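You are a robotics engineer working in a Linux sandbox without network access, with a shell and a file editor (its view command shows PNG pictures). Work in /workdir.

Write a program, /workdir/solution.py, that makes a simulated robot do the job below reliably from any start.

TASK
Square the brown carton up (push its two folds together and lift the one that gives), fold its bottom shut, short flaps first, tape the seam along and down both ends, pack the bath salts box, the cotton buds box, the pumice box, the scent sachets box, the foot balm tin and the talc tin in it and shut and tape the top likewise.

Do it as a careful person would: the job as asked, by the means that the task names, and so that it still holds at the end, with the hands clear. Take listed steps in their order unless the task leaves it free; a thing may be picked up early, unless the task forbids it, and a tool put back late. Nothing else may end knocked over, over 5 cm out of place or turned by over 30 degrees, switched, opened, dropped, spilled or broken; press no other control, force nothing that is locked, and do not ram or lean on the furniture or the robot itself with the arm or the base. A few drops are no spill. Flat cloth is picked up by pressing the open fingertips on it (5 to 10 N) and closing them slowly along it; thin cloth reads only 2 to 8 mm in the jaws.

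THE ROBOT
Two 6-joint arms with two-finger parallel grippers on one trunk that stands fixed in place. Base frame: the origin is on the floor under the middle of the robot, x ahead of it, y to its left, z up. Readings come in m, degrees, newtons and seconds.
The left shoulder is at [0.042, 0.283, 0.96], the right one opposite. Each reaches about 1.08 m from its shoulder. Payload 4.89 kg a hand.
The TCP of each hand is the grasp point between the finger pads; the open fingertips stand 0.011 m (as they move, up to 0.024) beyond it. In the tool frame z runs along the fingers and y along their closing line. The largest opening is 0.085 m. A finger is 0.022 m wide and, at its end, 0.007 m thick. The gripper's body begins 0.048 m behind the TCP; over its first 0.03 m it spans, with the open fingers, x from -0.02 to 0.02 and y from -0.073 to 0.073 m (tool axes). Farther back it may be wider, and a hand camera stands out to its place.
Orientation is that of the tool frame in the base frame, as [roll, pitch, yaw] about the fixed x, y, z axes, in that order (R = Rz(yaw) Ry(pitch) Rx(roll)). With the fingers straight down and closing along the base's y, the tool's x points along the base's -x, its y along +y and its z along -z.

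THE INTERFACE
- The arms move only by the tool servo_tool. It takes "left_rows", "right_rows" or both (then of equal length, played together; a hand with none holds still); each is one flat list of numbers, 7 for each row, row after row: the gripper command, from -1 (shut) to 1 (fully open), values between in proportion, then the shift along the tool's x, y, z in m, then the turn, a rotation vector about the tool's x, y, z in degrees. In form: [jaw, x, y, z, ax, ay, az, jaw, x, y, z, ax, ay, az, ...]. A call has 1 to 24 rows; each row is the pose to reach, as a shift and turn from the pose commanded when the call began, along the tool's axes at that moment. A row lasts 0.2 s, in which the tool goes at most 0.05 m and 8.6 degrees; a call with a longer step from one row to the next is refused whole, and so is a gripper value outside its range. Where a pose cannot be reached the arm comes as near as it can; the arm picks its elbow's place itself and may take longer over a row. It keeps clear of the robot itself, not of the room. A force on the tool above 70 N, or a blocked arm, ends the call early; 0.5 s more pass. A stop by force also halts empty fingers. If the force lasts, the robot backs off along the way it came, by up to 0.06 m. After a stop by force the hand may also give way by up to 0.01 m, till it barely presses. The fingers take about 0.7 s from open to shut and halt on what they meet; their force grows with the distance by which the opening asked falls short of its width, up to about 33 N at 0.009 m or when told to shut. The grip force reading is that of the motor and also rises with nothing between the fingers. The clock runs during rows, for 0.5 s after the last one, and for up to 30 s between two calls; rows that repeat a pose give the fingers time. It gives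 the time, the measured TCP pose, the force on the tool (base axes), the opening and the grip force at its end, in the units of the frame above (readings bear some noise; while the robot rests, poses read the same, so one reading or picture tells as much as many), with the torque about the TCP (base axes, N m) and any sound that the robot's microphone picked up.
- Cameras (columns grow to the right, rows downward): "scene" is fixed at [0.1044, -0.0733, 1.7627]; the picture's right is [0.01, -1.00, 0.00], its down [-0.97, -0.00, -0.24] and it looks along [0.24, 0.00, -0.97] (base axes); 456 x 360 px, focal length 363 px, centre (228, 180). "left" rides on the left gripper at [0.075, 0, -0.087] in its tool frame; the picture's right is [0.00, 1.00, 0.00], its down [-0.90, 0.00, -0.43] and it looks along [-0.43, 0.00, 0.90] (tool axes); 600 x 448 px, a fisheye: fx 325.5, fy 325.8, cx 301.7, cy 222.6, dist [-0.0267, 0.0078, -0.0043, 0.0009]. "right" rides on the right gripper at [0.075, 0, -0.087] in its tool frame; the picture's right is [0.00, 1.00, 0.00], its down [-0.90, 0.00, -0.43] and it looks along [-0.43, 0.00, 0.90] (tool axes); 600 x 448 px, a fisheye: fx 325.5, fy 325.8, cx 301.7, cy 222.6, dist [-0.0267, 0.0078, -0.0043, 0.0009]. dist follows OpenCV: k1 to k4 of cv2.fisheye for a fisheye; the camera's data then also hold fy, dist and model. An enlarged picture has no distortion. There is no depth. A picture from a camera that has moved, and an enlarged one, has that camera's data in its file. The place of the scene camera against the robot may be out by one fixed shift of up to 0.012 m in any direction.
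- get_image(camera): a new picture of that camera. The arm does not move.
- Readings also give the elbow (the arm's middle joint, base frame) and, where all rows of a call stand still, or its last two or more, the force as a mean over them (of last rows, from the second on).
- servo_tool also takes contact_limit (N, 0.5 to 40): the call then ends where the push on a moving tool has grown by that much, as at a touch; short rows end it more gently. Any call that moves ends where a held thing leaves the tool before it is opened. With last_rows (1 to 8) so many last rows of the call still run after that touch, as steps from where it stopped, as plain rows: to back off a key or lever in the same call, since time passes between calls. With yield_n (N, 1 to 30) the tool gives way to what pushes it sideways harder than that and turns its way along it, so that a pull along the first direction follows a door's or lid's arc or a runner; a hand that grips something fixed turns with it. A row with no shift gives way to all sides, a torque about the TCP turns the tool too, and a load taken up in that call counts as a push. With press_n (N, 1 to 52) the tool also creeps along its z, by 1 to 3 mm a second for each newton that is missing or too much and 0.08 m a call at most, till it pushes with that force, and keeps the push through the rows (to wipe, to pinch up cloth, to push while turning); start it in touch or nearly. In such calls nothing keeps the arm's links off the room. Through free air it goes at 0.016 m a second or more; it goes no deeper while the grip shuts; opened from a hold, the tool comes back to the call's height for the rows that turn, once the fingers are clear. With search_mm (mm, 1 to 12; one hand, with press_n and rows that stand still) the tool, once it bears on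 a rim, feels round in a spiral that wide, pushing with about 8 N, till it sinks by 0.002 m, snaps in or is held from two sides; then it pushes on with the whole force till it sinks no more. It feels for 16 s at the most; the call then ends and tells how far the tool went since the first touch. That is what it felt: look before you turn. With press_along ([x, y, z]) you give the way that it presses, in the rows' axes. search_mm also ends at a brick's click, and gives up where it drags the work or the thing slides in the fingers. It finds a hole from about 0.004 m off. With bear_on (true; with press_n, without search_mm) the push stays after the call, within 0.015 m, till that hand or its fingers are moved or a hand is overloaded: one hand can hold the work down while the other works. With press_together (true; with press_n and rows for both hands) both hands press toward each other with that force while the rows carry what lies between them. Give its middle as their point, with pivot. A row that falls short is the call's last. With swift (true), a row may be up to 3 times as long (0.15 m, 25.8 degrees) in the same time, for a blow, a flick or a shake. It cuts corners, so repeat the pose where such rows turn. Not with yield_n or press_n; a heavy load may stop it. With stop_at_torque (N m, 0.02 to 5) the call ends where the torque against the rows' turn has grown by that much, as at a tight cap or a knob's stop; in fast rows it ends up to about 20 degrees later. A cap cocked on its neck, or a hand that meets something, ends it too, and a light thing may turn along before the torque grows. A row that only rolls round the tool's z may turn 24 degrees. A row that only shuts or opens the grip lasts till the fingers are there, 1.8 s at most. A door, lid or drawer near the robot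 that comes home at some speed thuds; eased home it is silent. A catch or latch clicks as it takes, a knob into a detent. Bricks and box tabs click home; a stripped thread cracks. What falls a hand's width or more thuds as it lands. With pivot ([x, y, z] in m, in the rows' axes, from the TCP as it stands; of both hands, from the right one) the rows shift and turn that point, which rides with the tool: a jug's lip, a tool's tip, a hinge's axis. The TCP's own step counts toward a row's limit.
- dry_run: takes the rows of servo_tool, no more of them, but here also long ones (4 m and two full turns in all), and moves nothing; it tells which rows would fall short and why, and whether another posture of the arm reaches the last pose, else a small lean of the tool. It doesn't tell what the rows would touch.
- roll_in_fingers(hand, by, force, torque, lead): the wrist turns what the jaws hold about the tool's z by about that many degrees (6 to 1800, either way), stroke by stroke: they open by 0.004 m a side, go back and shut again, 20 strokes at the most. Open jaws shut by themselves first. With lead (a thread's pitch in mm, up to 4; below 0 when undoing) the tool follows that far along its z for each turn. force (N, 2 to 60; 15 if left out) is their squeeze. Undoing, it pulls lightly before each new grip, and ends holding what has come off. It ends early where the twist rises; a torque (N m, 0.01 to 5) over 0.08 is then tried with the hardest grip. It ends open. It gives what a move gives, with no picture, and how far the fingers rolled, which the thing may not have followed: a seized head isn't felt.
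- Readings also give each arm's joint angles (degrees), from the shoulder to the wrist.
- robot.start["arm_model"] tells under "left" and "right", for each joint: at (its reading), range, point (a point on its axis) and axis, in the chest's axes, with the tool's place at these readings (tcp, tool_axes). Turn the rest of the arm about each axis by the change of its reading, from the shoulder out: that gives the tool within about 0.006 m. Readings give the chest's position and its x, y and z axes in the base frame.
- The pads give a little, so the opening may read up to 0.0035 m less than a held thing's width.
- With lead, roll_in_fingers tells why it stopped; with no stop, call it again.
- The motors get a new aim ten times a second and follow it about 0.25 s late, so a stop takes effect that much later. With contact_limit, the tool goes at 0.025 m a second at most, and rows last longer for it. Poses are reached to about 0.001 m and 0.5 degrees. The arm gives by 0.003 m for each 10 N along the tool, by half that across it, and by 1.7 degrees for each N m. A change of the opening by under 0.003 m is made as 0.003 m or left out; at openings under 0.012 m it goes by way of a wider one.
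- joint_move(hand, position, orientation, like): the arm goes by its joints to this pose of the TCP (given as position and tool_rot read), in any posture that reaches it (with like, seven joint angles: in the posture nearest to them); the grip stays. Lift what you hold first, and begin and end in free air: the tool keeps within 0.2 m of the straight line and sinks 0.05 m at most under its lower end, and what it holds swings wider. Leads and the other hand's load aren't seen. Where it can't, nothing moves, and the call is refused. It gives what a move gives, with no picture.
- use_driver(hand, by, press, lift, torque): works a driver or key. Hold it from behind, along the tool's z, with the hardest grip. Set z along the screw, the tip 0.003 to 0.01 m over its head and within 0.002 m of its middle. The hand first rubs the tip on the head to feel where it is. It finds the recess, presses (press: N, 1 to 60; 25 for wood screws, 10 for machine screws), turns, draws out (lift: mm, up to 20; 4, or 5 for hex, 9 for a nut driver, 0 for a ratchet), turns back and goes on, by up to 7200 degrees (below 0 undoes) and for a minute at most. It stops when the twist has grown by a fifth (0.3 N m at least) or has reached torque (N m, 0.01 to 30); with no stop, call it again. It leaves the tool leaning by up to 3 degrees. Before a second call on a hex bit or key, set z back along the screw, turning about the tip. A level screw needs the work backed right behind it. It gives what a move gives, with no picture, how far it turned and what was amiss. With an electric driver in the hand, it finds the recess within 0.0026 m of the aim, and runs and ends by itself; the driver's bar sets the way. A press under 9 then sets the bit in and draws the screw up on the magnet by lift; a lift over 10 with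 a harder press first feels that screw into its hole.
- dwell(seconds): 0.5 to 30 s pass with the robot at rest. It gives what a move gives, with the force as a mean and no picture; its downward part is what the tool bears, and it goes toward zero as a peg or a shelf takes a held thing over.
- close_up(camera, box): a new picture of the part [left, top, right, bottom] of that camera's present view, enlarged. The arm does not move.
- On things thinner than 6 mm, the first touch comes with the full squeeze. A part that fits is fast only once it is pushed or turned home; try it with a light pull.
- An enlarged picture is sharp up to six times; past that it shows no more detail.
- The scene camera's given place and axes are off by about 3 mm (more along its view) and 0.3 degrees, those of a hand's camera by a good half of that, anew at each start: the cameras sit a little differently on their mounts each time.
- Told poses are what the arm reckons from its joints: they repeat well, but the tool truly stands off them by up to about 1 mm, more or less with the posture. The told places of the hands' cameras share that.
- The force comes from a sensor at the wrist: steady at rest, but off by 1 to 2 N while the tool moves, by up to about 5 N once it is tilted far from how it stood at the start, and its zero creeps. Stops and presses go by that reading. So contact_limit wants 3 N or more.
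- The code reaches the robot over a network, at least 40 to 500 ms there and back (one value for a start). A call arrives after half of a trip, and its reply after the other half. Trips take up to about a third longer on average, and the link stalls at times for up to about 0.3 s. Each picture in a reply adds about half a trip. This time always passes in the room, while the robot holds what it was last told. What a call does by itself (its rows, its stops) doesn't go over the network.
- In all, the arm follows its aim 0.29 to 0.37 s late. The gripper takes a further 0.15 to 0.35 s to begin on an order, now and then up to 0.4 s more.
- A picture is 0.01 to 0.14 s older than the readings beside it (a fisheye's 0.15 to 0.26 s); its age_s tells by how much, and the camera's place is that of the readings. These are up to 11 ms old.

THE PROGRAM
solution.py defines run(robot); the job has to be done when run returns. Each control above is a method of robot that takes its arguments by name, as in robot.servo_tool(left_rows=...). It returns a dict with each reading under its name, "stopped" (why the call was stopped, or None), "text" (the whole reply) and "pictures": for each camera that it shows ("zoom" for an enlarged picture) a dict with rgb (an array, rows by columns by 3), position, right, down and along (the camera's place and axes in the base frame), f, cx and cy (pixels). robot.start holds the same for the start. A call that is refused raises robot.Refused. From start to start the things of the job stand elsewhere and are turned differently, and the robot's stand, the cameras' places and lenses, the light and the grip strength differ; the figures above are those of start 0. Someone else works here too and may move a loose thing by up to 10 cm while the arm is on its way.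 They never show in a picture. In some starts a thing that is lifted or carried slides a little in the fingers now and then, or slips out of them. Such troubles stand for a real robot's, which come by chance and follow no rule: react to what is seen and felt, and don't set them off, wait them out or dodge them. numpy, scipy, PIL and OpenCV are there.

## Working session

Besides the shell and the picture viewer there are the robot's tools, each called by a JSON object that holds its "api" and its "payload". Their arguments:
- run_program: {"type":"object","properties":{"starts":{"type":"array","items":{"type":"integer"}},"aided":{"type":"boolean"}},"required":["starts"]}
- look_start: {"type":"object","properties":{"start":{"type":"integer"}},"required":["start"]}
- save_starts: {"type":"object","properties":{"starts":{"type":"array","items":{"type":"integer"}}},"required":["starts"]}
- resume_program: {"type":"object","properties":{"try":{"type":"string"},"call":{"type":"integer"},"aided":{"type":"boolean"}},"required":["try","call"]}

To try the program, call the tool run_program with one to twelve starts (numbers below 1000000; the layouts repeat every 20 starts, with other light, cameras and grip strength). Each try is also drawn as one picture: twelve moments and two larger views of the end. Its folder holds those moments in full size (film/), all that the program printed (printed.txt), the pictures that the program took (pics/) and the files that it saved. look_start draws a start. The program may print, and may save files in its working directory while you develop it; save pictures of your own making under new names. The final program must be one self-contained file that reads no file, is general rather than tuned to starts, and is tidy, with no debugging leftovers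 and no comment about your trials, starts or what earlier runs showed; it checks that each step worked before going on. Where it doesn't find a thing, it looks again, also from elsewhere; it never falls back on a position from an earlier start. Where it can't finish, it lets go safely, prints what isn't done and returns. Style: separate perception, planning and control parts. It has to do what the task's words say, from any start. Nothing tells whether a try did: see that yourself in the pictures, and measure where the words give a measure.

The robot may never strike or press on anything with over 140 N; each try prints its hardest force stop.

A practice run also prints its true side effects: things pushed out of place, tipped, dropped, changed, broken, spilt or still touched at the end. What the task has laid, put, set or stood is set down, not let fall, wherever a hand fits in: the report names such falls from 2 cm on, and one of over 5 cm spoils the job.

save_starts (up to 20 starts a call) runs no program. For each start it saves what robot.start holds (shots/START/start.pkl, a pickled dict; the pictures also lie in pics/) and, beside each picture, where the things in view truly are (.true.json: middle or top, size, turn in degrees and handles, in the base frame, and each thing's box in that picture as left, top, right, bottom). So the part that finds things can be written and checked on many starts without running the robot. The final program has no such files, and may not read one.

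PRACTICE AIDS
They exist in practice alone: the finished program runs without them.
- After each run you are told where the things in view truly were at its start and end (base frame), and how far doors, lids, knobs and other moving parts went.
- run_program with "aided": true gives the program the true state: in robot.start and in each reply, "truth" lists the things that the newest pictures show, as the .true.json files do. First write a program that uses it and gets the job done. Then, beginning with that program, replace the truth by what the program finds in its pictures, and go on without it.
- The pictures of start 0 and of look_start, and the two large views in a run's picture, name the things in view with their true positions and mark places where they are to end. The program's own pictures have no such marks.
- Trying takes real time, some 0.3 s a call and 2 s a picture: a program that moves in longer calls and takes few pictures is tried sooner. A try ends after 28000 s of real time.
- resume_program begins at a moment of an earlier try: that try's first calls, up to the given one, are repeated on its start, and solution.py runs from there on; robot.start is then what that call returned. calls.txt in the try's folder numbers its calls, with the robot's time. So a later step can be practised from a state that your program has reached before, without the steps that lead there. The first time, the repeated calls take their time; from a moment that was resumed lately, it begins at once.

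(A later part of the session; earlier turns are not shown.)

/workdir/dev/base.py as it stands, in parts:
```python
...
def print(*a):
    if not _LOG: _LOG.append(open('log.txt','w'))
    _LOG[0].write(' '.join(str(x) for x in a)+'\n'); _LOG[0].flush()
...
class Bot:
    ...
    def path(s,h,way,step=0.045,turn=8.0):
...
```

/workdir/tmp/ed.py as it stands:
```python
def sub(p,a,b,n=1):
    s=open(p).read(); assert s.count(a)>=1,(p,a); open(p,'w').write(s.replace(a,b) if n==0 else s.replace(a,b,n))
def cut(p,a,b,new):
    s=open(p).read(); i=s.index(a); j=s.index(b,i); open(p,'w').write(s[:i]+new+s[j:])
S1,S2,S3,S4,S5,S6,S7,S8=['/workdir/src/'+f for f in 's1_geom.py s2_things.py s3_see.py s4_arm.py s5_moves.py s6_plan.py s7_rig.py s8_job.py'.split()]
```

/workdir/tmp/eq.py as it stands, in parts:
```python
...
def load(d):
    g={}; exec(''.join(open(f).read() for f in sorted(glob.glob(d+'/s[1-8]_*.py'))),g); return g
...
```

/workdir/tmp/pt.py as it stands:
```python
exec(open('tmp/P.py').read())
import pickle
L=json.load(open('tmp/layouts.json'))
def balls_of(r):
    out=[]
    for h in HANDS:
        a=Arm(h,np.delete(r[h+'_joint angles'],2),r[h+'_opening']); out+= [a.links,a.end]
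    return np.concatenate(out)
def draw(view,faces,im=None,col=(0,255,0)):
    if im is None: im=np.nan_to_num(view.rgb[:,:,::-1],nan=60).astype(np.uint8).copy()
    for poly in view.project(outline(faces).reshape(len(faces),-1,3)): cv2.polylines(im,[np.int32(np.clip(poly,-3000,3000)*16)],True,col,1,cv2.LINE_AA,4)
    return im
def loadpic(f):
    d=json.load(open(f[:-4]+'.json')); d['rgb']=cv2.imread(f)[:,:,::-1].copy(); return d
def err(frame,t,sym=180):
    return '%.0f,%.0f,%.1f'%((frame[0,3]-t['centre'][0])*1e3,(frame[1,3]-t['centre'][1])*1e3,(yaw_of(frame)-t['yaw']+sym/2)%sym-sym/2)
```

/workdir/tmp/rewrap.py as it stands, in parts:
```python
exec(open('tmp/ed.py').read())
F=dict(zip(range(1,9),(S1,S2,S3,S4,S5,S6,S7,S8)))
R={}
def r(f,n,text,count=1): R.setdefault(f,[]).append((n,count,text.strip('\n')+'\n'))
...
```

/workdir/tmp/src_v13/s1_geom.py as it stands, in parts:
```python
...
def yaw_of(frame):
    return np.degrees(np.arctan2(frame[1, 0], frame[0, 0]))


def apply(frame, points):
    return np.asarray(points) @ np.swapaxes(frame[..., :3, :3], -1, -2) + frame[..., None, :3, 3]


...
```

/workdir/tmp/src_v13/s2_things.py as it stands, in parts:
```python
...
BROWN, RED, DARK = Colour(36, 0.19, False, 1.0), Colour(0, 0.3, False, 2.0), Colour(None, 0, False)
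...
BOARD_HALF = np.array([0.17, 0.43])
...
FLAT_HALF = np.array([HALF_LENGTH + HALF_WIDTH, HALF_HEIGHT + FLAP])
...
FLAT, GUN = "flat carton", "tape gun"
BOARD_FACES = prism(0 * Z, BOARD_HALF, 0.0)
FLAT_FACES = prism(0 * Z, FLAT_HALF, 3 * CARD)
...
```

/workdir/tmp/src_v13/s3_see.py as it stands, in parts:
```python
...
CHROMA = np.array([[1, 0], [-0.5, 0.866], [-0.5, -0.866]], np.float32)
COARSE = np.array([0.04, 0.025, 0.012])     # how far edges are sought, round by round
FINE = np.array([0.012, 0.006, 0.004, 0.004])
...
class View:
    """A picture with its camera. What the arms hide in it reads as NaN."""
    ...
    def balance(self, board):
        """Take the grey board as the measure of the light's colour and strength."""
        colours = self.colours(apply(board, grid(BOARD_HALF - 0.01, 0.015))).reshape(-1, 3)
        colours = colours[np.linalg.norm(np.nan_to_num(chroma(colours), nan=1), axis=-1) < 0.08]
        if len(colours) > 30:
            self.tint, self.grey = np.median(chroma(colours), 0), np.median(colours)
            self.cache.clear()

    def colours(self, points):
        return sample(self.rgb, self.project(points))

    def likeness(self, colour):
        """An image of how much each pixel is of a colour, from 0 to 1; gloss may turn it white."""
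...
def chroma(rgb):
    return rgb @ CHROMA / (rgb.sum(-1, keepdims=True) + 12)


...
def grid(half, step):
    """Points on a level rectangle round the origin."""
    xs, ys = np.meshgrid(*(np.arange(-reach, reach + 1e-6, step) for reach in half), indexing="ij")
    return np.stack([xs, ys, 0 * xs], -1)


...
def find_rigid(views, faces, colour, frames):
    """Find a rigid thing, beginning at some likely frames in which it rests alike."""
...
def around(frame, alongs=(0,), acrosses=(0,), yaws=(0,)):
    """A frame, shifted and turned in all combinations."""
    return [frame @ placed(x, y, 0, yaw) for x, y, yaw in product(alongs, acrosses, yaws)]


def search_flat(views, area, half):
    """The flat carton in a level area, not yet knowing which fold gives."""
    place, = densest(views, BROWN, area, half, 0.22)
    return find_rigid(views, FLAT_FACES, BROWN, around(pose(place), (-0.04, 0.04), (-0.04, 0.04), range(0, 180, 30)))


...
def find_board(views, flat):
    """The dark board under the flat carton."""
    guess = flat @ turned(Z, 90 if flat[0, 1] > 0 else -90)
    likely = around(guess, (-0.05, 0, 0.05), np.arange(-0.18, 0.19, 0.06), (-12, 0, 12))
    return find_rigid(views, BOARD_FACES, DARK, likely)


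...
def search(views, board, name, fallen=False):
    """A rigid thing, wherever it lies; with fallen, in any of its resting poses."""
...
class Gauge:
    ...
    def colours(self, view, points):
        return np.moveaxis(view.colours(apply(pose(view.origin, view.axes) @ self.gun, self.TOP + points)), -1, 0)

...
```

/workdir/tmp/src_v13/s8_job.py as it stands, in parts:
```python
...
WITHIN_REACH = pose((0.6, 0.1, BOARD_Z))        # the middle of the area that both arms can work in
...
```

View /workdir/tmp/m2.png

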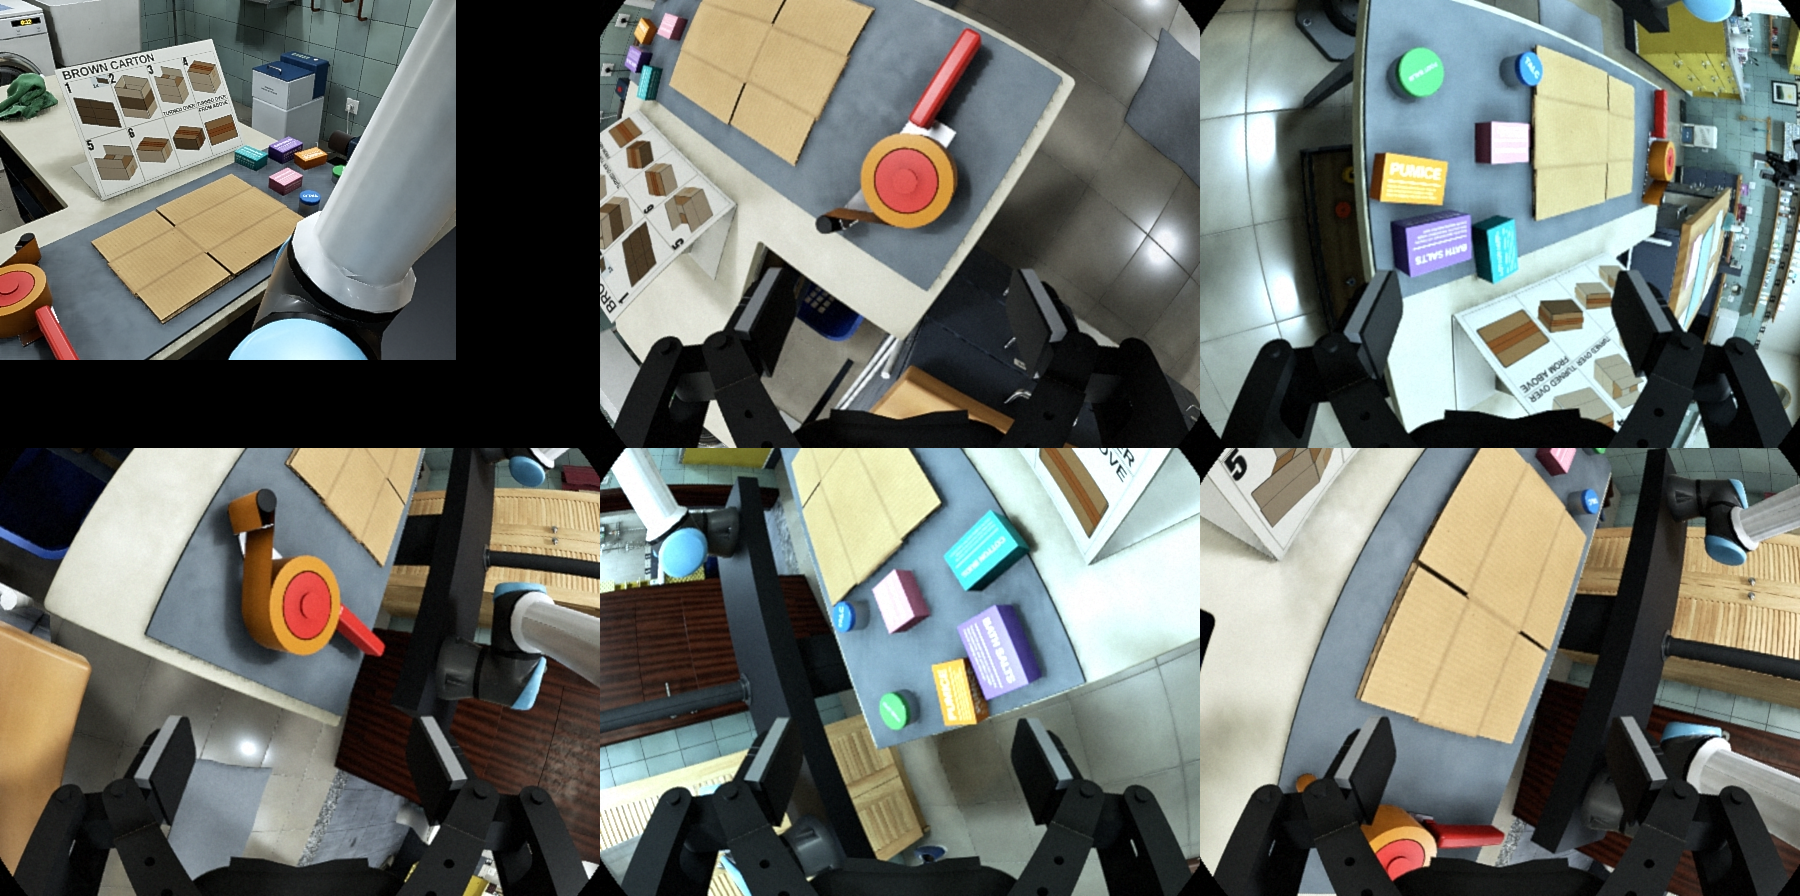

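```bash
cd /workdir; sed -n 1,290p src/s8_job.py; cat tmp/P.py
```

```text
# ======================================================================================
# Control: looking
# ======================================================================================

CARTON, TRIES = "carton", 3
MOVED = 0.014   # shift from which a thing counts as moved
WITHIN_REACH = pose((0.6, 0.1, BOARD_Z))        # the middle of the area that both arms can work in


class Scene:
    """What is known of the things, and the looking that keeps it up to date."""

    def __init__(self, rig):
        self.rig, self.board, self.carton = rig, None, None
        self.doubts = []        # the states in which the carton was before moves whose outcome is not yet seen
        self.frames = {}        # of the rigid things that lie on the board
        self.places = {}        # where they lay at first
        self.camera_error = 0 * Z       # of the scene camera's place

    def boxes(self, *without):
        """What the arms must keep off; till the board is found, that is all the space where the work may lie."""
        if self.board is None:
            return [Box(pose((0.8, 0, BOARD_Z)), np.array([0.6, 1.0, 0.28]))]
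        boxes = [box for name, frame in self.frames.items() if name not in without for box in rigid_boxes(name, frame)]
        if self.carton and CARTON not in without:
            boxes += [carton.box() for carton in (self.carton, *self.doubts)]
        return behind(self.board, self.places.values()) + boxes

    def nearer_hand(self, frame):
        return "left" if (np.linalg.inv(self.board) @ frame)[1, 3] > 0 else "right"

    def expect(self, carton):
        self.carton, self.doubts = carton, self.doubts + [self.carton]

    def view(self, camera):
        view = self.rig.view(camera, self.board)
        view.origin -= self.camera_error * (camera == "scene")
        return view

    def look(self, targets, distance, used, facing=None):
        """Pictures of a point for each hand, from directions that are not yet in used."""
        goals = dict.fromkeys(HANDS, PARKED)
        for hand, target in targets.items():
            other = Arm(OTHER[hand], goals[OTHER[hand]][None], MOST_OPEN)
            face = facing[hand] if facing else Z
            joints = self.rig.joints(hand)
            goals[hand], sight = viewpoint(hand, joints, target, face, distance, used, self.boxes(), other)
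            used.append(sight)
        self.rig.travel(goals, self.boxes(), dict.fromkeys(targets, MOST_OPEN))
        return [self.view(hand) for hand in targets]

    def survey(self):
        """Find the board and everything on it."""
        self.board, self.frames = None, {}
        self.rig.play([{hand: moved(key, max(0.0, 1.12 - key.tool[2, 3]) * Z) for hand, key in self.rig.aim.items()}])
        self.rig.travel(dict.fromkeys(HANDS, PARKED), self.boxes())
        flat, self.board = self.overlook()
        self.frames[FLAT] = flat
        views = self.scan([])
        likely = around(self.board, acrosses=(-0.08, -0.04, 0, 0.04, 0.08))
        self.board = find_rigid(views, BOARD_FACES, DARK, likely).thing
        for name in RIGID:
            found = search(self.sifted(views, name), self.board, name)
            self.frames[name] = found.thing
            if found.support < SURE:
                self.locate(name)
        self.places = dict(self.frames)
        error = flat[:3, 3] - self.frames[FLAT][:3, 3]
        self.camera_error = error * (np.linalg.norm(error) < 0.025)

    def overlook(self):
        """The rough frames of the flat carton and of the board, as seen from above or else by the hands."""
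        halves, used = {hand: apply(WITHIN_REACH, [0.15 * SIDE[hand] * Y])[0] for hand in HANDS}, []
        for attempt in range(TRIES):
            views = self.look(halves, 0.65, used) if attempt else [self.rig.view("scene", None)]
            flat = search_flat(views, WITHIN_REACH, (0.45, 0.65))
            board = find_board(views, flat.thing)
            if flat.support > SURE and board.support > SURE / 2:
                return flat.thing, board.thing
        raise Setback("the flat carton and its board are not to be seen")

    def scan(self, used):
        """Pictures of both halves of the board."""
        ends = {hand: apply(self.board, [0.27 * SIDE[hand] * Y])[0] for hand in HANDS}
        return self.look(ends, 0.42, used) + self.look(ends, 0.42, used)

    def inspect(self, name, frame, used):
        """Look closely for a rigid thing at a likely place. Gives the pictures, if it is found."""
        target = frame[:3, 3]
        if name == FLAT:
            views = self.look(dict.fromkeys(HANDS, target), 0.42, used)
        else:
            hand = self.nearer_hand(frame)
            views = self.look({hand: target}, 0.36, used) + self.look({hand: target}, 0.36, used)
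        found = self.seek(name, views, True)
        if found.support < SURE:
            return None
        self.frames[name] = giving_fold_ahead(views, found.thing) if name == FLAT else found.thing
        return views

    def locate(self, name):
        """Find a rigid thing where it was last seen, or else anywhere on the board."""
        used = []
        for attempt in range(TRIES):
            likely = self.seek(name, self.scan(used), True).thing if attempt else self.frames[name]
            views = self.inspect(name, likely, used[-2:])
            if views:
                return self.review(views)
        raise Setback(f"the {name} is not to be seen")

    def sifted(self, views, name):
        """The pictures without the other things, which could hide this one or be taken for it."""
        faces = [apply(frame, block) for other, frame in self.frames.items() if other != name
                 for block in RIGID[other].blocks]
        faces += [self.carton.faces()] if self.carton else []
        return [view.without(np.concatenate(faces)) for view in views] if name != FLAT else views

    def near(self, name, views):
        """A rigid thing, fitted from where it is thought to be."""
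        frame = self.frames[name]
        return find_rigid(self.sifted(views, name), rigid_faces(name, frame), RIGID[name].colour, [frame])

    def seek(self, name, views, fallen=False):
        """A rigid thing, there or anywhere else."""
        return best_of(self.near(name, views), search(self.sifted(views, name), self.board, name, fallen))

    def review(self, views):
        """Have a close look at any thing that seems in some pictures to have been moved."""
        for name in [name for name in self.frames if name != FLAT]:
            near = self.near(name, views)
            found = self.seek(name, views) if near.merit < 0 else near
            if found.support > CERTAIN and found.merit > 0.15 and apart(self.frames[name], found.thing)[0] > MOVED:
                self.inspect(name, found.thing, [])

    def take_stock(self, *without):
        """Look for the carton, and for each thing that is not seen in its place."""
        if self.carton:
            self.locate_carton()
        views = self.scan([])
        for name in [name for name in self.frames if name not in without]:
            if self.near(name, views).support < SURE:
                with suppress(Setback):
                    self.locate(name)

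    def confirm(self, name, camera):
        """Check that a thing still lies there; a hand that hovers over it refines its place."""
        found = self.near(name, [self.view(camera)])
        if found.support < SURE or apart(self.frames[name], found.thing)[0] > MOVED:
            return False
        if camera in HANDS:
            self.frames[name] = found.thing
        return True

    def locate_carton(self):
        """Find the opened carton, which is as expected or else still as it was before. Gives the pictures."""
        used = []
        for wide in (False, True, True):
            views = self.look(dict.fromkeys(HANDS, self.carton.frame()[:3, 3]), 0.42 + 0.06 * wide, used)
            found = best_of(*(find_carton(views, carton, wide) for carton in (self.carton, *self.doubts)), lead=0.7)
            if found.support > SURE:
                self.carton, self.doubts = found.thing, []
                self.review(views)
                return views
        raise Setback("the carton is not to be seen as it should be")

    def confirm_carton(self):
        """Check, with the hands about to touch it, that the carton still stands there and fits nowhere else better."""
        views = [self.view(camera) for camera in ("scene", *HANDS)]
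        found = best_of(find_carton(views, self.carton), find_carton(views, self.carton, True), lead=0.5)
        if found.support < SURE / 2 or apart(self.carton.frame(), found.thing.frame())[0] > MOVED:
            raise Setback("the carton has moved")

    def taped(self, views):
        """Whether the tape is seen on the seam and on both ends, in some pictures or in new ones."""
        mouth, used = self.carton.mouth(), []
        ends = {hand: -SIDE[hand] * mouth[:3, 0] for hand in HANDS}
        for _ in range(2):
            views = views + self.look({hand: mouth[:3, 3] + 0.07 * end for hand, end in ends.items()}, 0.34, used, ends)
            if min(tape_seen(views, self.carton)) > 0.8:
                return True
        return False


# ======================================================================================
# Control: the job
# ======================================================================================

CLASP_FORCE, HOLD_FORCE, START_FORCE, TOP_FORCE, END_FORCE = 15.0, 24.0, 5.5, 6.5, 5.0
DRAG_FORCE = {FLAT: 7.0, GUN: 15.0}
AJAR = 48       # long flaps that were pressed shut and let go
FLAT_SKEW, USUAL_SKEW = 88, 22      # of the flat carton and of the opened one
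MOST_SKEW = 34                      # that a clasp takes out
Held = namedtuple("Held", "name hand put_back")


class Job:
    def __init__(self, robot):
        self.rig = Rig(robot)
        self.scene = Scene(self.rig)
        self.gun_grip = self.gauge = self.held = None
        self.homes = {}         # where the gun belongs, till it is seen to be back there
        self.fallen = None      # what has slipped out of the fingers, till it is found and set right
        self.packed = []

    def run(self):
        scene = self.scene
        steps = [("find the things", self.survey),
                 ("square the carton up", self.square),
                 ("turn its bottom up", lambda: self.turn(180, self.closing_steps())),
                 ("fold the bottom's short flaps", self.fold_short_flaps),
                 ("fold the bottom's long flaps", self.fold_long_flaps),
                 ("tape the bottom", self.tape),
                 ("put the tape gun back", lambda: self.set_right(GUN)),
                 ("turn the carton upright", lambda: self.turn(0, [self.packing_step()] + self.closing_steps())),
                 *[("pack the goods", self.pack_one)] * len(GOODS),
                 ("fold the top's short flaps", self.fold_short_flaps),
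                 ("fold the top's long flaps", self.fold_long_flaps),
                 ("tape the top", self.tape),
                 ("put the tape gun back", lambda: self.set_right(GUN))]
        for index, (_, step) in enumerate(steps):
            trouble = self.attempt(step)
            if trouble:
                print(f"Stopped: {trouble}. Not done: " + "; ".join(dict(steps[index:])) + ".")
                print("Not packed: " + (", ".join(self.waiting()) or "nothing") + ".")
                break
        self.fallen = None
        self.attempt(lambda: self.rig.travel(dict.fromkeys(HANDS, PARKED), scene.boxes()))

    def attempt(self, step):
        """Do a step, getting clear and looking anew after each setback. Gives the last trouble, if it failed."""
        trouble = None
        for _ in range(TRIES + 1):
            try:
                self.empty_hands()
                if trouble and self.scene.places:
                    self.scene.take_stock(self.fallen)
                if self.fallen:
                    self.set_right(self.fallen)
                return step()
            except (Setback, ValueError, self.rig.robot.Refused) as setback:
                trouble = str(setback)
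                self.get_clear()
        return trouble

    def get_clear(self):
        """Take the hands off the work: first the one that holds something, while the other may keep the carton down."""
        rig = self.rig
        rig.settle(*HANDS)
        for hand in sorted(HANDS, key=lambda hand: rig.loads[hand] is None) * 3:
            balls = rig.arm(hand).balls[:, FROM_ELBOW]
            if min(box_gap(balls, self.scene.boxes()), level_room(balls)) < ENOUGH:
                shift = 0.08 * Z if rig.loads[hand] is not None else 0.05 * (Z - rig.tool(hand)[:3, 2])
                with suppress(Setback, rig.robot.Refused):
                    rig.back_off(hand, shift * rig.free_share(hand, shift))

    def empty_hands(self):
        """Put back what a hand holds; if it has slipped out, expect it under the hand."""
        held = self.held
        if held and self.rig.holds(held.hand):
            held.put_back()
        elif held:
            self.fallen = held.name
            self.scene.frames[held.name] = pose((*self.rig.tool(held.hand)[:2, 3], BOARD_Z)) @ RIGID[held.name].rests[0]
            self.let_go(MOST_OPEN)

    def set_right(self, name):
        """Find a thing and bring it to lie as it should, the gun where it was taken from."""
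        scene, self.fallen = self.scene, name
        for _ in range(2 * TRIES):
            scene.locate(name)
            frame = scene.frames[name]
            if upright(frame) and np.less(apart(self.homes.get(name, frame), frame), (0.03, 18)).all():
                self.fallen = None
                self.homes.pop(name, None)
                return
            if name == GUN and self.make_gun_room():
                self.take_gun()
                self.empty_hands()
            elif upright(frame):
                options = gun_options(self.gun_grip, frame)[:4]
                self.drag(GUN, plan_slide(frame, np.concatenate(GUN_BLOCKS), options, scene.board, scene.boxes(GUN)))
            else:
                self.tip_over(name, frame)
        raise Setback(f"the {name} does not come to lie as it should")

    def tip_over(self, name, frame):
        """Bring a thing that stands on edge back onto its underside."""
        rig, scene, hand = self.rig, self.scene, self.scene.nearer_hand(frame)
        landed = apply(tipping(name, frame, 90) @ frame, np.concatenate(RIGID[name].blocks))
        shift = plan_slide(pose(), landed, tipping_options(name, frame, hand), scene.board, scene.boxes(name))
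import glob
for f in sorted(glob.glob("/workdir/src/s[1-8]_*.py")): exec(compile(open(f).read(),f,"exec"))
import json,time
np.set_printoptions(precision=3,suppress=True,linewidth=170)
```

```bash
cd /workdir; cat > tmp/r91.py <<'E'
exec(open('tmp/pt.py').read())
d='runs/058_start91/pics/'
sv=View(loadpic(d+'004_scene.png'))
flat=search_flat([sv],WITHIN_REACH,(0.45,0.65)); board=find_board([sv],flat.thing)
print('flat',flat.thing[:2,3],yaw_of(flat.thing),flat.support,'board',board.thing[:2,3],yaw_of(board.thing),board.support)
print(L['11'] if '11' in L else L[11])
vs=[View(loadpic(d+f+'.png'),board=board.thing) for f in ['006_left','007_right','011_left','012_right']]
likely = around(board.thing, acrosses=(-0.08, -0.04, 0, 0.04, 0.08))
b=find_rigid(vs, BOARD_FACES, DARK, likely); print('board',b.thing[:2,3],yaw_of(b.thing),b.support)
f=search(vs,b.thing,FLAT); print('flat',f.thing[:2,3],yaw_of(f.thing),f.support)
for v in vs: print(v.tint,v.grey)
ims=[]
for pair in (['015_left','016_right'],['018_left','019_right']):
    v2=[View(loadpic(d+n+'.png'),board=b.thing) for n in pair]
    g=find_rigid(v2,FLAT_FACES,BROWN,[f.thing]); print(g.thing[:2,3],yaw_of(g.thing),g.support,[ (v.tint,v.grey) for v in v2])
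    for v in v2:
        print('  single',find_rigid([v],FLAT_FACES,BROWN,[g.thing]).support)
        ims.append(np.vstack([draw(v,apply(g.thing,FLAT_FACES)),cv2.cvtColor(np.uint8(np.nan_to_num(v.likeness(BROWN))*255),cv2.COLOR_GRAY2BGR)]))
cv2.imwrite('tmp/m2.png',np.hstack(ims[:3]))
E
python3 tmp/r91.py
```

```text
flat [0.505 0.178] 91.31875659248942 0.8709119983076502 board [0.511 0.23 ] 1.1426966954355502 0.5836627251812377
{'bath salts box': {'name': 'bath salts box', 'centre': [0.611, -0.182, 0.766], 'size': [0.078, 0.05, 0.036], 'yaw': -90.0, 'tilt': 0, 'foot_top_z': [0.748, 0.784], 'box': [-21, 161, 17, 197]}, 'brown carton inside': {'name': 'brown carton inside', 'top': [0.448, 0.252, 0.826], 'size': [0.208, 0.138], 'yaw': -90.0}, 'cotton buds box': {'name': 'cotton buds box', 'centre': [0.642, -0.088, 0.764], 'size': [0.072, 0.046, 0.032], 'yaw': -172.0, 'tilt': 0, 'foot_top_z': [0.748, 0.78], 'box': [11, 166, 51, 216]}, 'pumice box': {'name': 'pumice box', 'centre': [0.544, -0.204, 0.762], 'size': [0.07, 0.044, 0.028], 'yaw': 79.0, 'tilt': 0, 'foot_top_z': [0.748, 0.776], 'box': [-30, 126, 7, 167]}, 'scent sachets box': {'name': 'scent sachets box', 'centre': [0.51, -0.075, 0.763], 'size': [0.064, 0.048, 0.03], 'yaw': -90.0, 'tilt': 0, 'foot_top_z': [0.748, 0.778], 'box': [-1, 97, 45, 139]}, 'foot balm tin': {'name': 'foot balm tin', 'centre': [0.439, -0.196, 0.763], 'size': [0.05, 0.05, 0.03], 'yaw': -57.0, 'tilt': 0, 'foot_top_z': [0.748, 0.778], 'box': [-34, 71, 0, 115]}, 'talc tin': {'name': 'talc tin', 'centre': [0.415, -0.046, 0.767], 'size': [0.044, 0.044, 0.038], 'yaw': 51.0, 'tilt': 0, 'foot_top_z': [0.748, 0.786], 'box': [4, 35, 47, 84]}, 'brown carton right wall': {'name': 'brown carton right wall', 'centre': [0.494, 0.067, 0.752], 'moves': 'turns',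 'axis': [-1.0, -0.01, 0.0], 'pivot': [0.494, 0.142, 0.751], 'now': 2.0, 'shut_open': [90.0, 0.0]}, 'brown carton back top flap': {'name': 'brown carton back top flap', 'centre': [0.583, 0.103, 0.759], 'handles': [[0.612, 0.103, 0.759]], 'moves': 'turns', 'axis': [-0.01, 1.0, 0.0], 'pivot': [0.544, 0.103, 0.759], 'now': 0.0, 'shut_open': [90.0, 0.0], 'box': [46, 113, 172, 178]}, 'brown carton back wall': {'name': 'brown carton back wall', 'centre': [0.494, 0.102, 0.759], 'moves': 'turns', 'axis': [-1.0, -0.01, 0.0], 'pivot': [0.494, -0.008, 0.757], 'now': 178.0, 'shut_open': [90.0, 0.0], 'box': [30, 36, 175, 137]}, 'red tape gun': {'name': 'red tape gun', 'centre': [0.503, 0.514, 0.777], 'size': [0.307, 0.125, 0.058], 'yaw': -2.0, 'tilt': 0, 'foot_top_z': [0.748, 0.806], 'handles': [[0.409, 0.499, 0.777]], 'box': [330, -46, 456, 201]}, 'brown carton right bottom flap': {'name': 'brown carton right bottom flap', 'centre': [0.409, 0.067, 0.752], 'handles': [[0.379, 0.09, 0.752]], 'moves': 'turns', 'axis': [-0.01, 1.0, -0.03], 'pivot': [0.447, 0.067, 0.752], 'now': -0.0, 'shut_open': [90.0, 0.0]}, 'brown carton left top flap': {'name': 'brown carton left top flap', 'centre': [0.578, 0.288, 0.756], 'handles': [[0.607, 0.288, 0.756]], 'moves': 'turns', 'axis': [-0.01, 1.0, -0.03], 'pivot': [0.539, 0.288, 0.756], 'now': 0.0, 'shut_open': [90.0, 0.0], 'box': [161, 101, 274, 165]}, 'brown carton back bottom flap': {'name': 'brown carton back bottom flap', 'centre': [0.405, 0.102, 0.759], 'handles': [[0.375, 0.066, 0.759]], 'moves': 'turns', 'axis': [0.01, -1.0, 0.0], 'pivot': [0.443, 0.102, 0.759], 'now': 0.0, 'shut_open': [90.0, 0.0], 'box': [28, -15, 171, 77]}, 'brown carton left wall': {'name': 'brown carton left wall', 'centre': [0.493, 0.287, 0.756], 'moves': 'turns', 'axis':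 [-1.0, -0.01, 0.0], 'pivot': [0.493, 0.212, 0.757], 'now': 2.0, 'shut_open': [90.0, 0.0], 'box': [149, 29, 278, 113]}, 'brown carton front top flap': {'name': 'brown carton front top flap', 'centre': [0.582, 0.253, 0.75], 'handles': [[0.611, 0.253, 0.75]], 'moves': 'turns', 'axis': [0.01, -1.0, 0.0], 'pivot': [0.544, 0.252, 0.75], 'now': 0.0, 'shut_open': [90.0, 0.0], 'box': [158, 105, 275, 167]}}
board [0.504 0.188] 0.4148741273430283 0.6299935392606697
flat [0.493 0.174] 90.4924319670779 0.39086420109644865
[-0.048 -0.021] 126.98117
[0.032 0.063] 221.51096
[-0.049 -0.021] 126.925
[0.035 0.065] 234.33632
[0.491 0.174] 89.66463143334968 0.3843204542481356 [(array([-0.05 , -0.022], dtype=float32), np.float32(124.90317)), (array([0.033, 0.064], dtype=float32), np.float32(201.74142))]
  single 0.8899019729653367
  single 0.0
[0.495 0.176] 90.74305445196664 0.2830876718959156 [(array([-0.05 , -0.023], dtype=float32), np.float32(120.75365)), (array([0.033, 0.063], dtype=float32), np.float32(220.32034))]
  single 0.9152004953776517
  single 0.010224274748325567
```

View /workdir/tmp/m2.png

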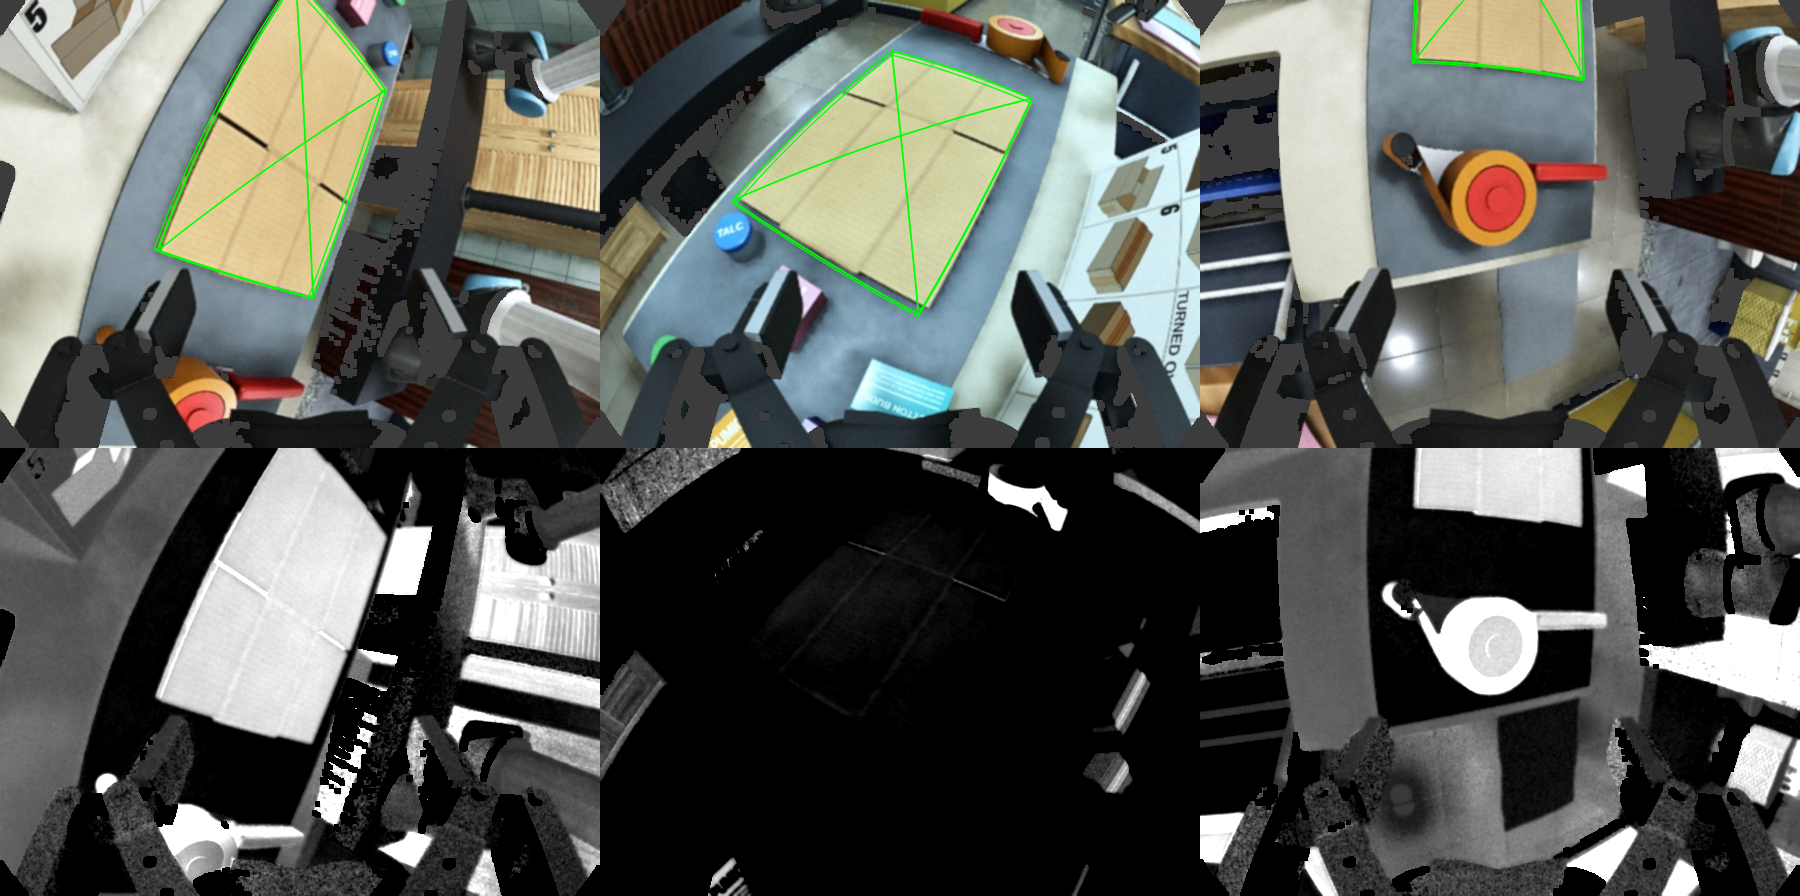

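```bash
cd /workdir; cat > tmp/cast.py <<'E'
exec(open('tmp/pt.py').read())
import os,re
from multiprocessing import Pool
dirs={}
for d in sorted(glob.glob('runs/*_start*')):
    m=re.match(r'runs/(\d+)_start(\d+)$',d)
    if m and int(m[1])>=40 and os.path.exists(d+'/pics/004_scene.png'): dirs[int(m[2])]=d
def one(item):
    k,d=item; d+='/pics/'
    sv=View(loadpic(d+'004_scene.png'))
    flat=search_flat([sv],WITHIN_REACH,(0.45,0.65)); board=find_board([sv],flat.thing)
    out=[]
    for cam in ('scene','left','right'):
        fs=sorted(glob.glob(d+'*_%s.png'%cam))[1:3]
        bs=[];cs=[]
        for f in fs[:1 if cam=='scene' else 2]:
            v=View(loadpic(f))
            pts=apply(board.thing,grid(BOARD_HALF-0.03,0.015)).reshape(-1,3)
            loc=np.abs(apply(np.linalg.inv(flat.thing),pts))[:,:2]
            free=(loc>FLAT_HALF+0.03).any(-1); on=(loc<FLAT_HALF-0.03).all(-1)
            c=v.colours(pts[None])[0]
            bs.append(c[free]);cs.append(c[on])
        bs=np.concatenate(bs);cs=np.concatenate(cs)
        out.append((k,cam,*np.nanmedian(chroma(bs),0),np.nanmedian(bs),*np.nanmedian(chroma(cs),0),np.nanmedian(cs)))
    return out,board.thing
with Pool(8) as p: res=p.map(one,sorted(dirs.items()))
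pickle.dump((dirs,res),open('tmp/cast.pkl','wb'))
A=np.array([r[2:] for o,_ in res for r in o]); names=[r[:2] for o,_ in res for r in o]
print(len(A)); 
for q in (0,2,10,50,90,98,100): print(q,np.nanpercentile(A,q,axis=0), np.nanpercentile(A[:,3:5]-A[:,:2],q,axis=0))
n=np.linalg.norm(A[:,:2],axis=1)
for i in np.argsort(-n)[:14]: print(names[i],A[i],n[i].round(3),np.linalg.norm(A[i,3:5]).round(3))
import matplotlib; matplotlib.use('Agg'); import matplotlib.pyplot as P
P.figure(figsize=(8,8)); P.plot(A[:,0],A[:,1],'b.',A[:,3],A[:,4],'r.'); P.axis('equal'); P.grid(); P.savefig('tmp/m2.png')
E
nproc; time python3 tmp/cast.py
```

```text
2
165
0 [-0.091 -0.036 72.023  0.037  0.067 99.258] [0.078 0.072]
2 [ -0.049  -0.028  80.672   0.08    0.073 126.043] [0.093 0.078]
10 [ -0.028  -0.013  86.702   0.099   0.083 143.828] [0.106 0.083]
50 [ -0.001   0.002 105.08    0.131   0.101 167.952] [0.136 0.099]
90 [  0.023   0.018 131.179   0.16    0.113 201.133] [0.158 0.107]
98 [  0.039   0.03  145.095   0.171   0.119 220.47 ] [0.165 0.113]
100 [  0.063   0.041 183.31    0.18    0.124 247.172] [0.172 0.119]
(91, 'right') [ -0.091  -0.036 134.879   0.037   0.067 224.205] 0.098 0.076
(61, 'right') [  0.063   0.034 118.281   0.17    0.119 179.538] 0.071 0.208
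(51, 'scene') [ -0.064  -0.028  92.239   0.094   0.091 145.194] 0.07 0.13
(52, 'left') [  0.054   0.041 124.864   0.152   0.114 123.567] 0.068 0.19
(15, 'scene') [ -0.049  -0.034  94.026   0.098   0.077 145.744] 0.06 0.125
(75, 'scene') [ -0.052  -0.02  101.867   0.11    0.093 154.955] 0.055 0.144
(15, 'right') [ -0.042  -0.033 124.612   0.09    0.068 191.753] 0.053 0.113
(91, 'scene') [ -0.047  -0.021 104.868   0.103   0.088 166.57 ] 0.052 0.135
(91, 'left') [ -0.046  -0.02  122.318   0.091   0.08  183.794] 0.05 0.121
(42, 'scene') [ -0.039  -0.027 106.31    0.108   0.082 158.788] 0.047 0.136
(53, 'scene') [ -0.042  -0.019  83.978   0.13    0.096 137.446] 0.047 0.162
(82, 'right') [  0.039   0.026 121.774   0.149   0.111 178.451] 0.046 0.185
(47, 'left') [  0.04    0.022 118.388   0.148   0.108 187.069] 0.046 0.184
(57, 'scene') [  0.039   0.023 106.48    0.131   0.103 172.305] 0.045 0.167Traceback (most recent call last):
  File "/workdir/tmp/cast.py", line 33, in <module>
    import matplotlib; matplotlib.use('Agg'); import matplotlib.pyplot as P
    ^^^^^^^^^^^^^^^^^
ModuleNotFoundError: No module named 'matplotlib'

real	0m14.241s
user	0m26.269s
sys	0m0.434s
```

```bash
cd /workdir; cat > tmp/e1.py <<'E'
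exec(open('tmp/ed.py').read())
sub(S3,'''        """Take the grey board as the measure of the light's colour and strength."""
        colours = self.colours(apply(board, grid(BOARD_HALF - 0.01, 0.015))).reshape(-1, 3)
        colours = colours[np.linalg.norm(np.nan_to_num(chroma(colours), nan=1), axis=-1) < 0.08]
''','''        """Measure the light on the grey board. Its cast is the one that best explains both board and carton."""
        colours = self.colours(apply(board, grid(BOARD_HALF - 0.01, 0.015))).reshape(-1, 3)
        tints, casts = np.nan_to_num(chroma(colours), nan=1), grid((0.14, 0.08), 0.02).reshape(-1, 1, 3)[..., :2]
        grey, brown = (np.linalg.norm(tints - casts - own, axis=-1) for own in (0, CARTON_CHROMA))
        colours = colours[grey[np.argmax(np.exp(-(np.minimum(grey, brown) / 0.04) ** 2).sum(-1))] < 0.06]
''')
sub(S3,'''COARSE = ''','''CARTON_CHROMA = np.array([0.135, 0.1])      # in white light
COARSE = ''')
E
python3 tmp/e1.py
cat > tmp/cast2.py <<'E'
exec(open('tmp/pt.py').read())
from multiprocessing import Pool
dirs,res=pickle.load(open('tmp/cast.pkl','rb'))
def one(item):
    (k,d),(o,board)=item
    ref={r[1]:np.array(r[2:4]) for r in o}
    out=[]
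    fs=sorted(glob.glob(d+'/pics/*.png'))[3::3]
    for f in fs:
        cam=f.split('_')[-1][:-4]
        if cam not in ref: continue
        v=View(loadpic(f))
        colours = v.colours(apply(board, grid(BOARD_HALF - 0.01, 0.015))).reshape(-1, 3)
        colours = colours[np.linalg.norm(np.nan_to_num(chroma(colours), nan=1), axis=-1) < 0.08]
        old=np.median(chroma(colours),0) if len(colours)>30 else np.zeros(2)
        og=np.median(colours) if len(colours)>30 else 130
        v.balance(board)
        out.append((f,np.linalg.norm(old-ref[cam]),np.linalg.norm(v.tint-ref[cam]),np.linalg.norm(old-v.tint),og,v.grey))
    return out
with Pool(2) as p: R=sum(p.map(one,list(zip(sorted(dirs.items()),res))),[])
A=np.array([r[1:] for r in R]); print(len(A))
for q in (50,90,99,100): print(q,np.percentile(A[:,:3],q,axis=0),np.percentile(np.abs(A[:,3]-A[:,4]),q))
for i in np.argsort(-A[:,1])[:12]: print(R[i][0],A[i])
E
time python3 tmp/cast2.py; python3 tmp/r91.py | cut -c1-200
```

```text
1946
50 [0.003 0.004 0.   ] 0.4283332824707031
90 [0.013 0.036 0.035] 30.737060546875
99 [0.047 0.116 0.147] 94.89464473724365
100 [0.16  0.192 0.181] 144.00078201293945
runs/048_start14/pics/269_right.png [  0.021   0.192   0.172 130.     90.06 ]
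runs/050_start58/pics/291_right.png [  0.01    0.178   0.168 119.291  71.788]
runs/055_start70/pics/235_left.png [  0.006   0.175   0.181 107.044 149.684]
runs/050_start52/pics/012_left.png [  0.008   0.171   0.163 142.554 127.751]
runs/056_start78/pics/346_left.png [  0.002   0.168   0.166 107.255  22.53 ]
runs/048_start13/pics/012_left.png [  0.004   0.165   0.17  102.034  98.695]
runs/058_start86/pics/301_left.png [  0.002   0.154   0.156 153.014 102.889]
runs/056_start77/pics/096_left.png [  0.001   0.151   0.151  99.377 159.474]
runs/055_start72/pics/113_left.png [ 0.002  0.142  0.143 99.811 18.131]
runs/058_start82/pics/410_scene.png [  0.001   0.142   0.141 100.679 152.688]
runs/055_start72/pics/361_right.png [  0.001   0.137   0.137 104.227  22.35 ]
runs/058_start89/pics/410_right.png [  0.001   0.137   0.138 123.069  19.171]
flat [0.505 0.178] 91.31875659248942 0.8709119983076502 board [0.511 0.23 ] 1.1426966954355502 0.5836627251812377
{'bath salts box': {'name': 'bath salts box', 'centre': [0.611, -0.182, 0.766], 'size': [0.078, 0.05, 0.036], 'yaw': -90.0, 'tilt': 0, 'foot_top_z': [0.748, 0.784], 'box': [-21, 161, 17, 197]}, 'brown
board [0.504 0.188] 0.4148741273430283 0.6299935392606697
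flat [0.494 0.176] 89.92892056921576 0.8206590374519062
[-0.049 -0.022] 124.72417
[-0.094 -0.037] 149.80995
[-0.05  -0.022] 127.53202
[-0.094 -0.038] 154.87047
[0.494 0.174] 89.80523745211379 0.8384817944477411 [(array([-0.05 , -0.022], dtype=float32), np.float32(123.53035)), (array([-0.095, -0.037], dtype=float32), np.float32(125.4014))]
  single 0.8452706132731226
  single 0.8947086273717147
[0.495 0.176] 90.19661041754108 0.8126277602147053 [(array([-0.05 , -0.023], dtype=float32), np.float32(120.75365)), (array([-0.093, -0.037], dtype=float32), np.float32(149.66792))]
  single 0.9686859121913657
  single 0.890583075701721
real	0m34.585s
user	0m56.833s
sys	0m3.196s
```

```bash
cd /workdir; cp tmp/src_v13/s3_see.py src/s3_see.py; grep -n "\.view(\|View(" src/*.py dev/*.py fk.sh tmp/g3.py tmp/ends.py | cut -c1-170; ls dev tmp/src_v13; diff -r src tmp/src_v13
```

```text
src/s7_rig.py:149:        return View(self.picture(camera), np.concatenate([self.arm(hand).balls[0] for hand in HANDS]), board)
src/s8_job.py:36:        view = self.rig.view(camera, self.board)
src/s8_job.py:50:        return [self.view(hand) for hand in targets]
src/s8_job.py:75:            views = self.look(halves, 0.65, used) if attempt else [self.rig.view("scene", None)]
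src/s8_job.py:147:        found = self.near(name, [self.view(camera)])
src/s8_job.py:168:        views = [self.view(camera) for camera in ("scene", *HANDS)]
src/s8_job.py:587:        view = View(rig.picture("left"))
src/s8_job.py:599:        return self.gun_grip @ self.gauge.slide(View(self.rig.picture("left")))
dev/x_gun.py:7:        self.view("left", None); self.loads["left"] = l
tmp/ends.py:18:                view=View(v['picture']); side=np.sign((view.origin-m[:3,3])@m[:3,0])
dev:
base.py
clear.py
drop.py
e1.py
e10.py
e11.py
e12.py
e13.py
e14.py
e15.py
e16.py
e17.py
e2.py
e3.py
e4.py
e5.py
e6.py
e7.py
e8.py
e9.py
fl.py
gun.py
kin.py
sq.py
tp.py
vis.py
wrap.py
x_gun.py
x_insp.py

tmp/src_v13:
s1_geom.py
s2_things.py
s3_see.py
s4_arm.py
s5_moves.py
s6_plan.py
s7_rig.py
s8_job.py
```

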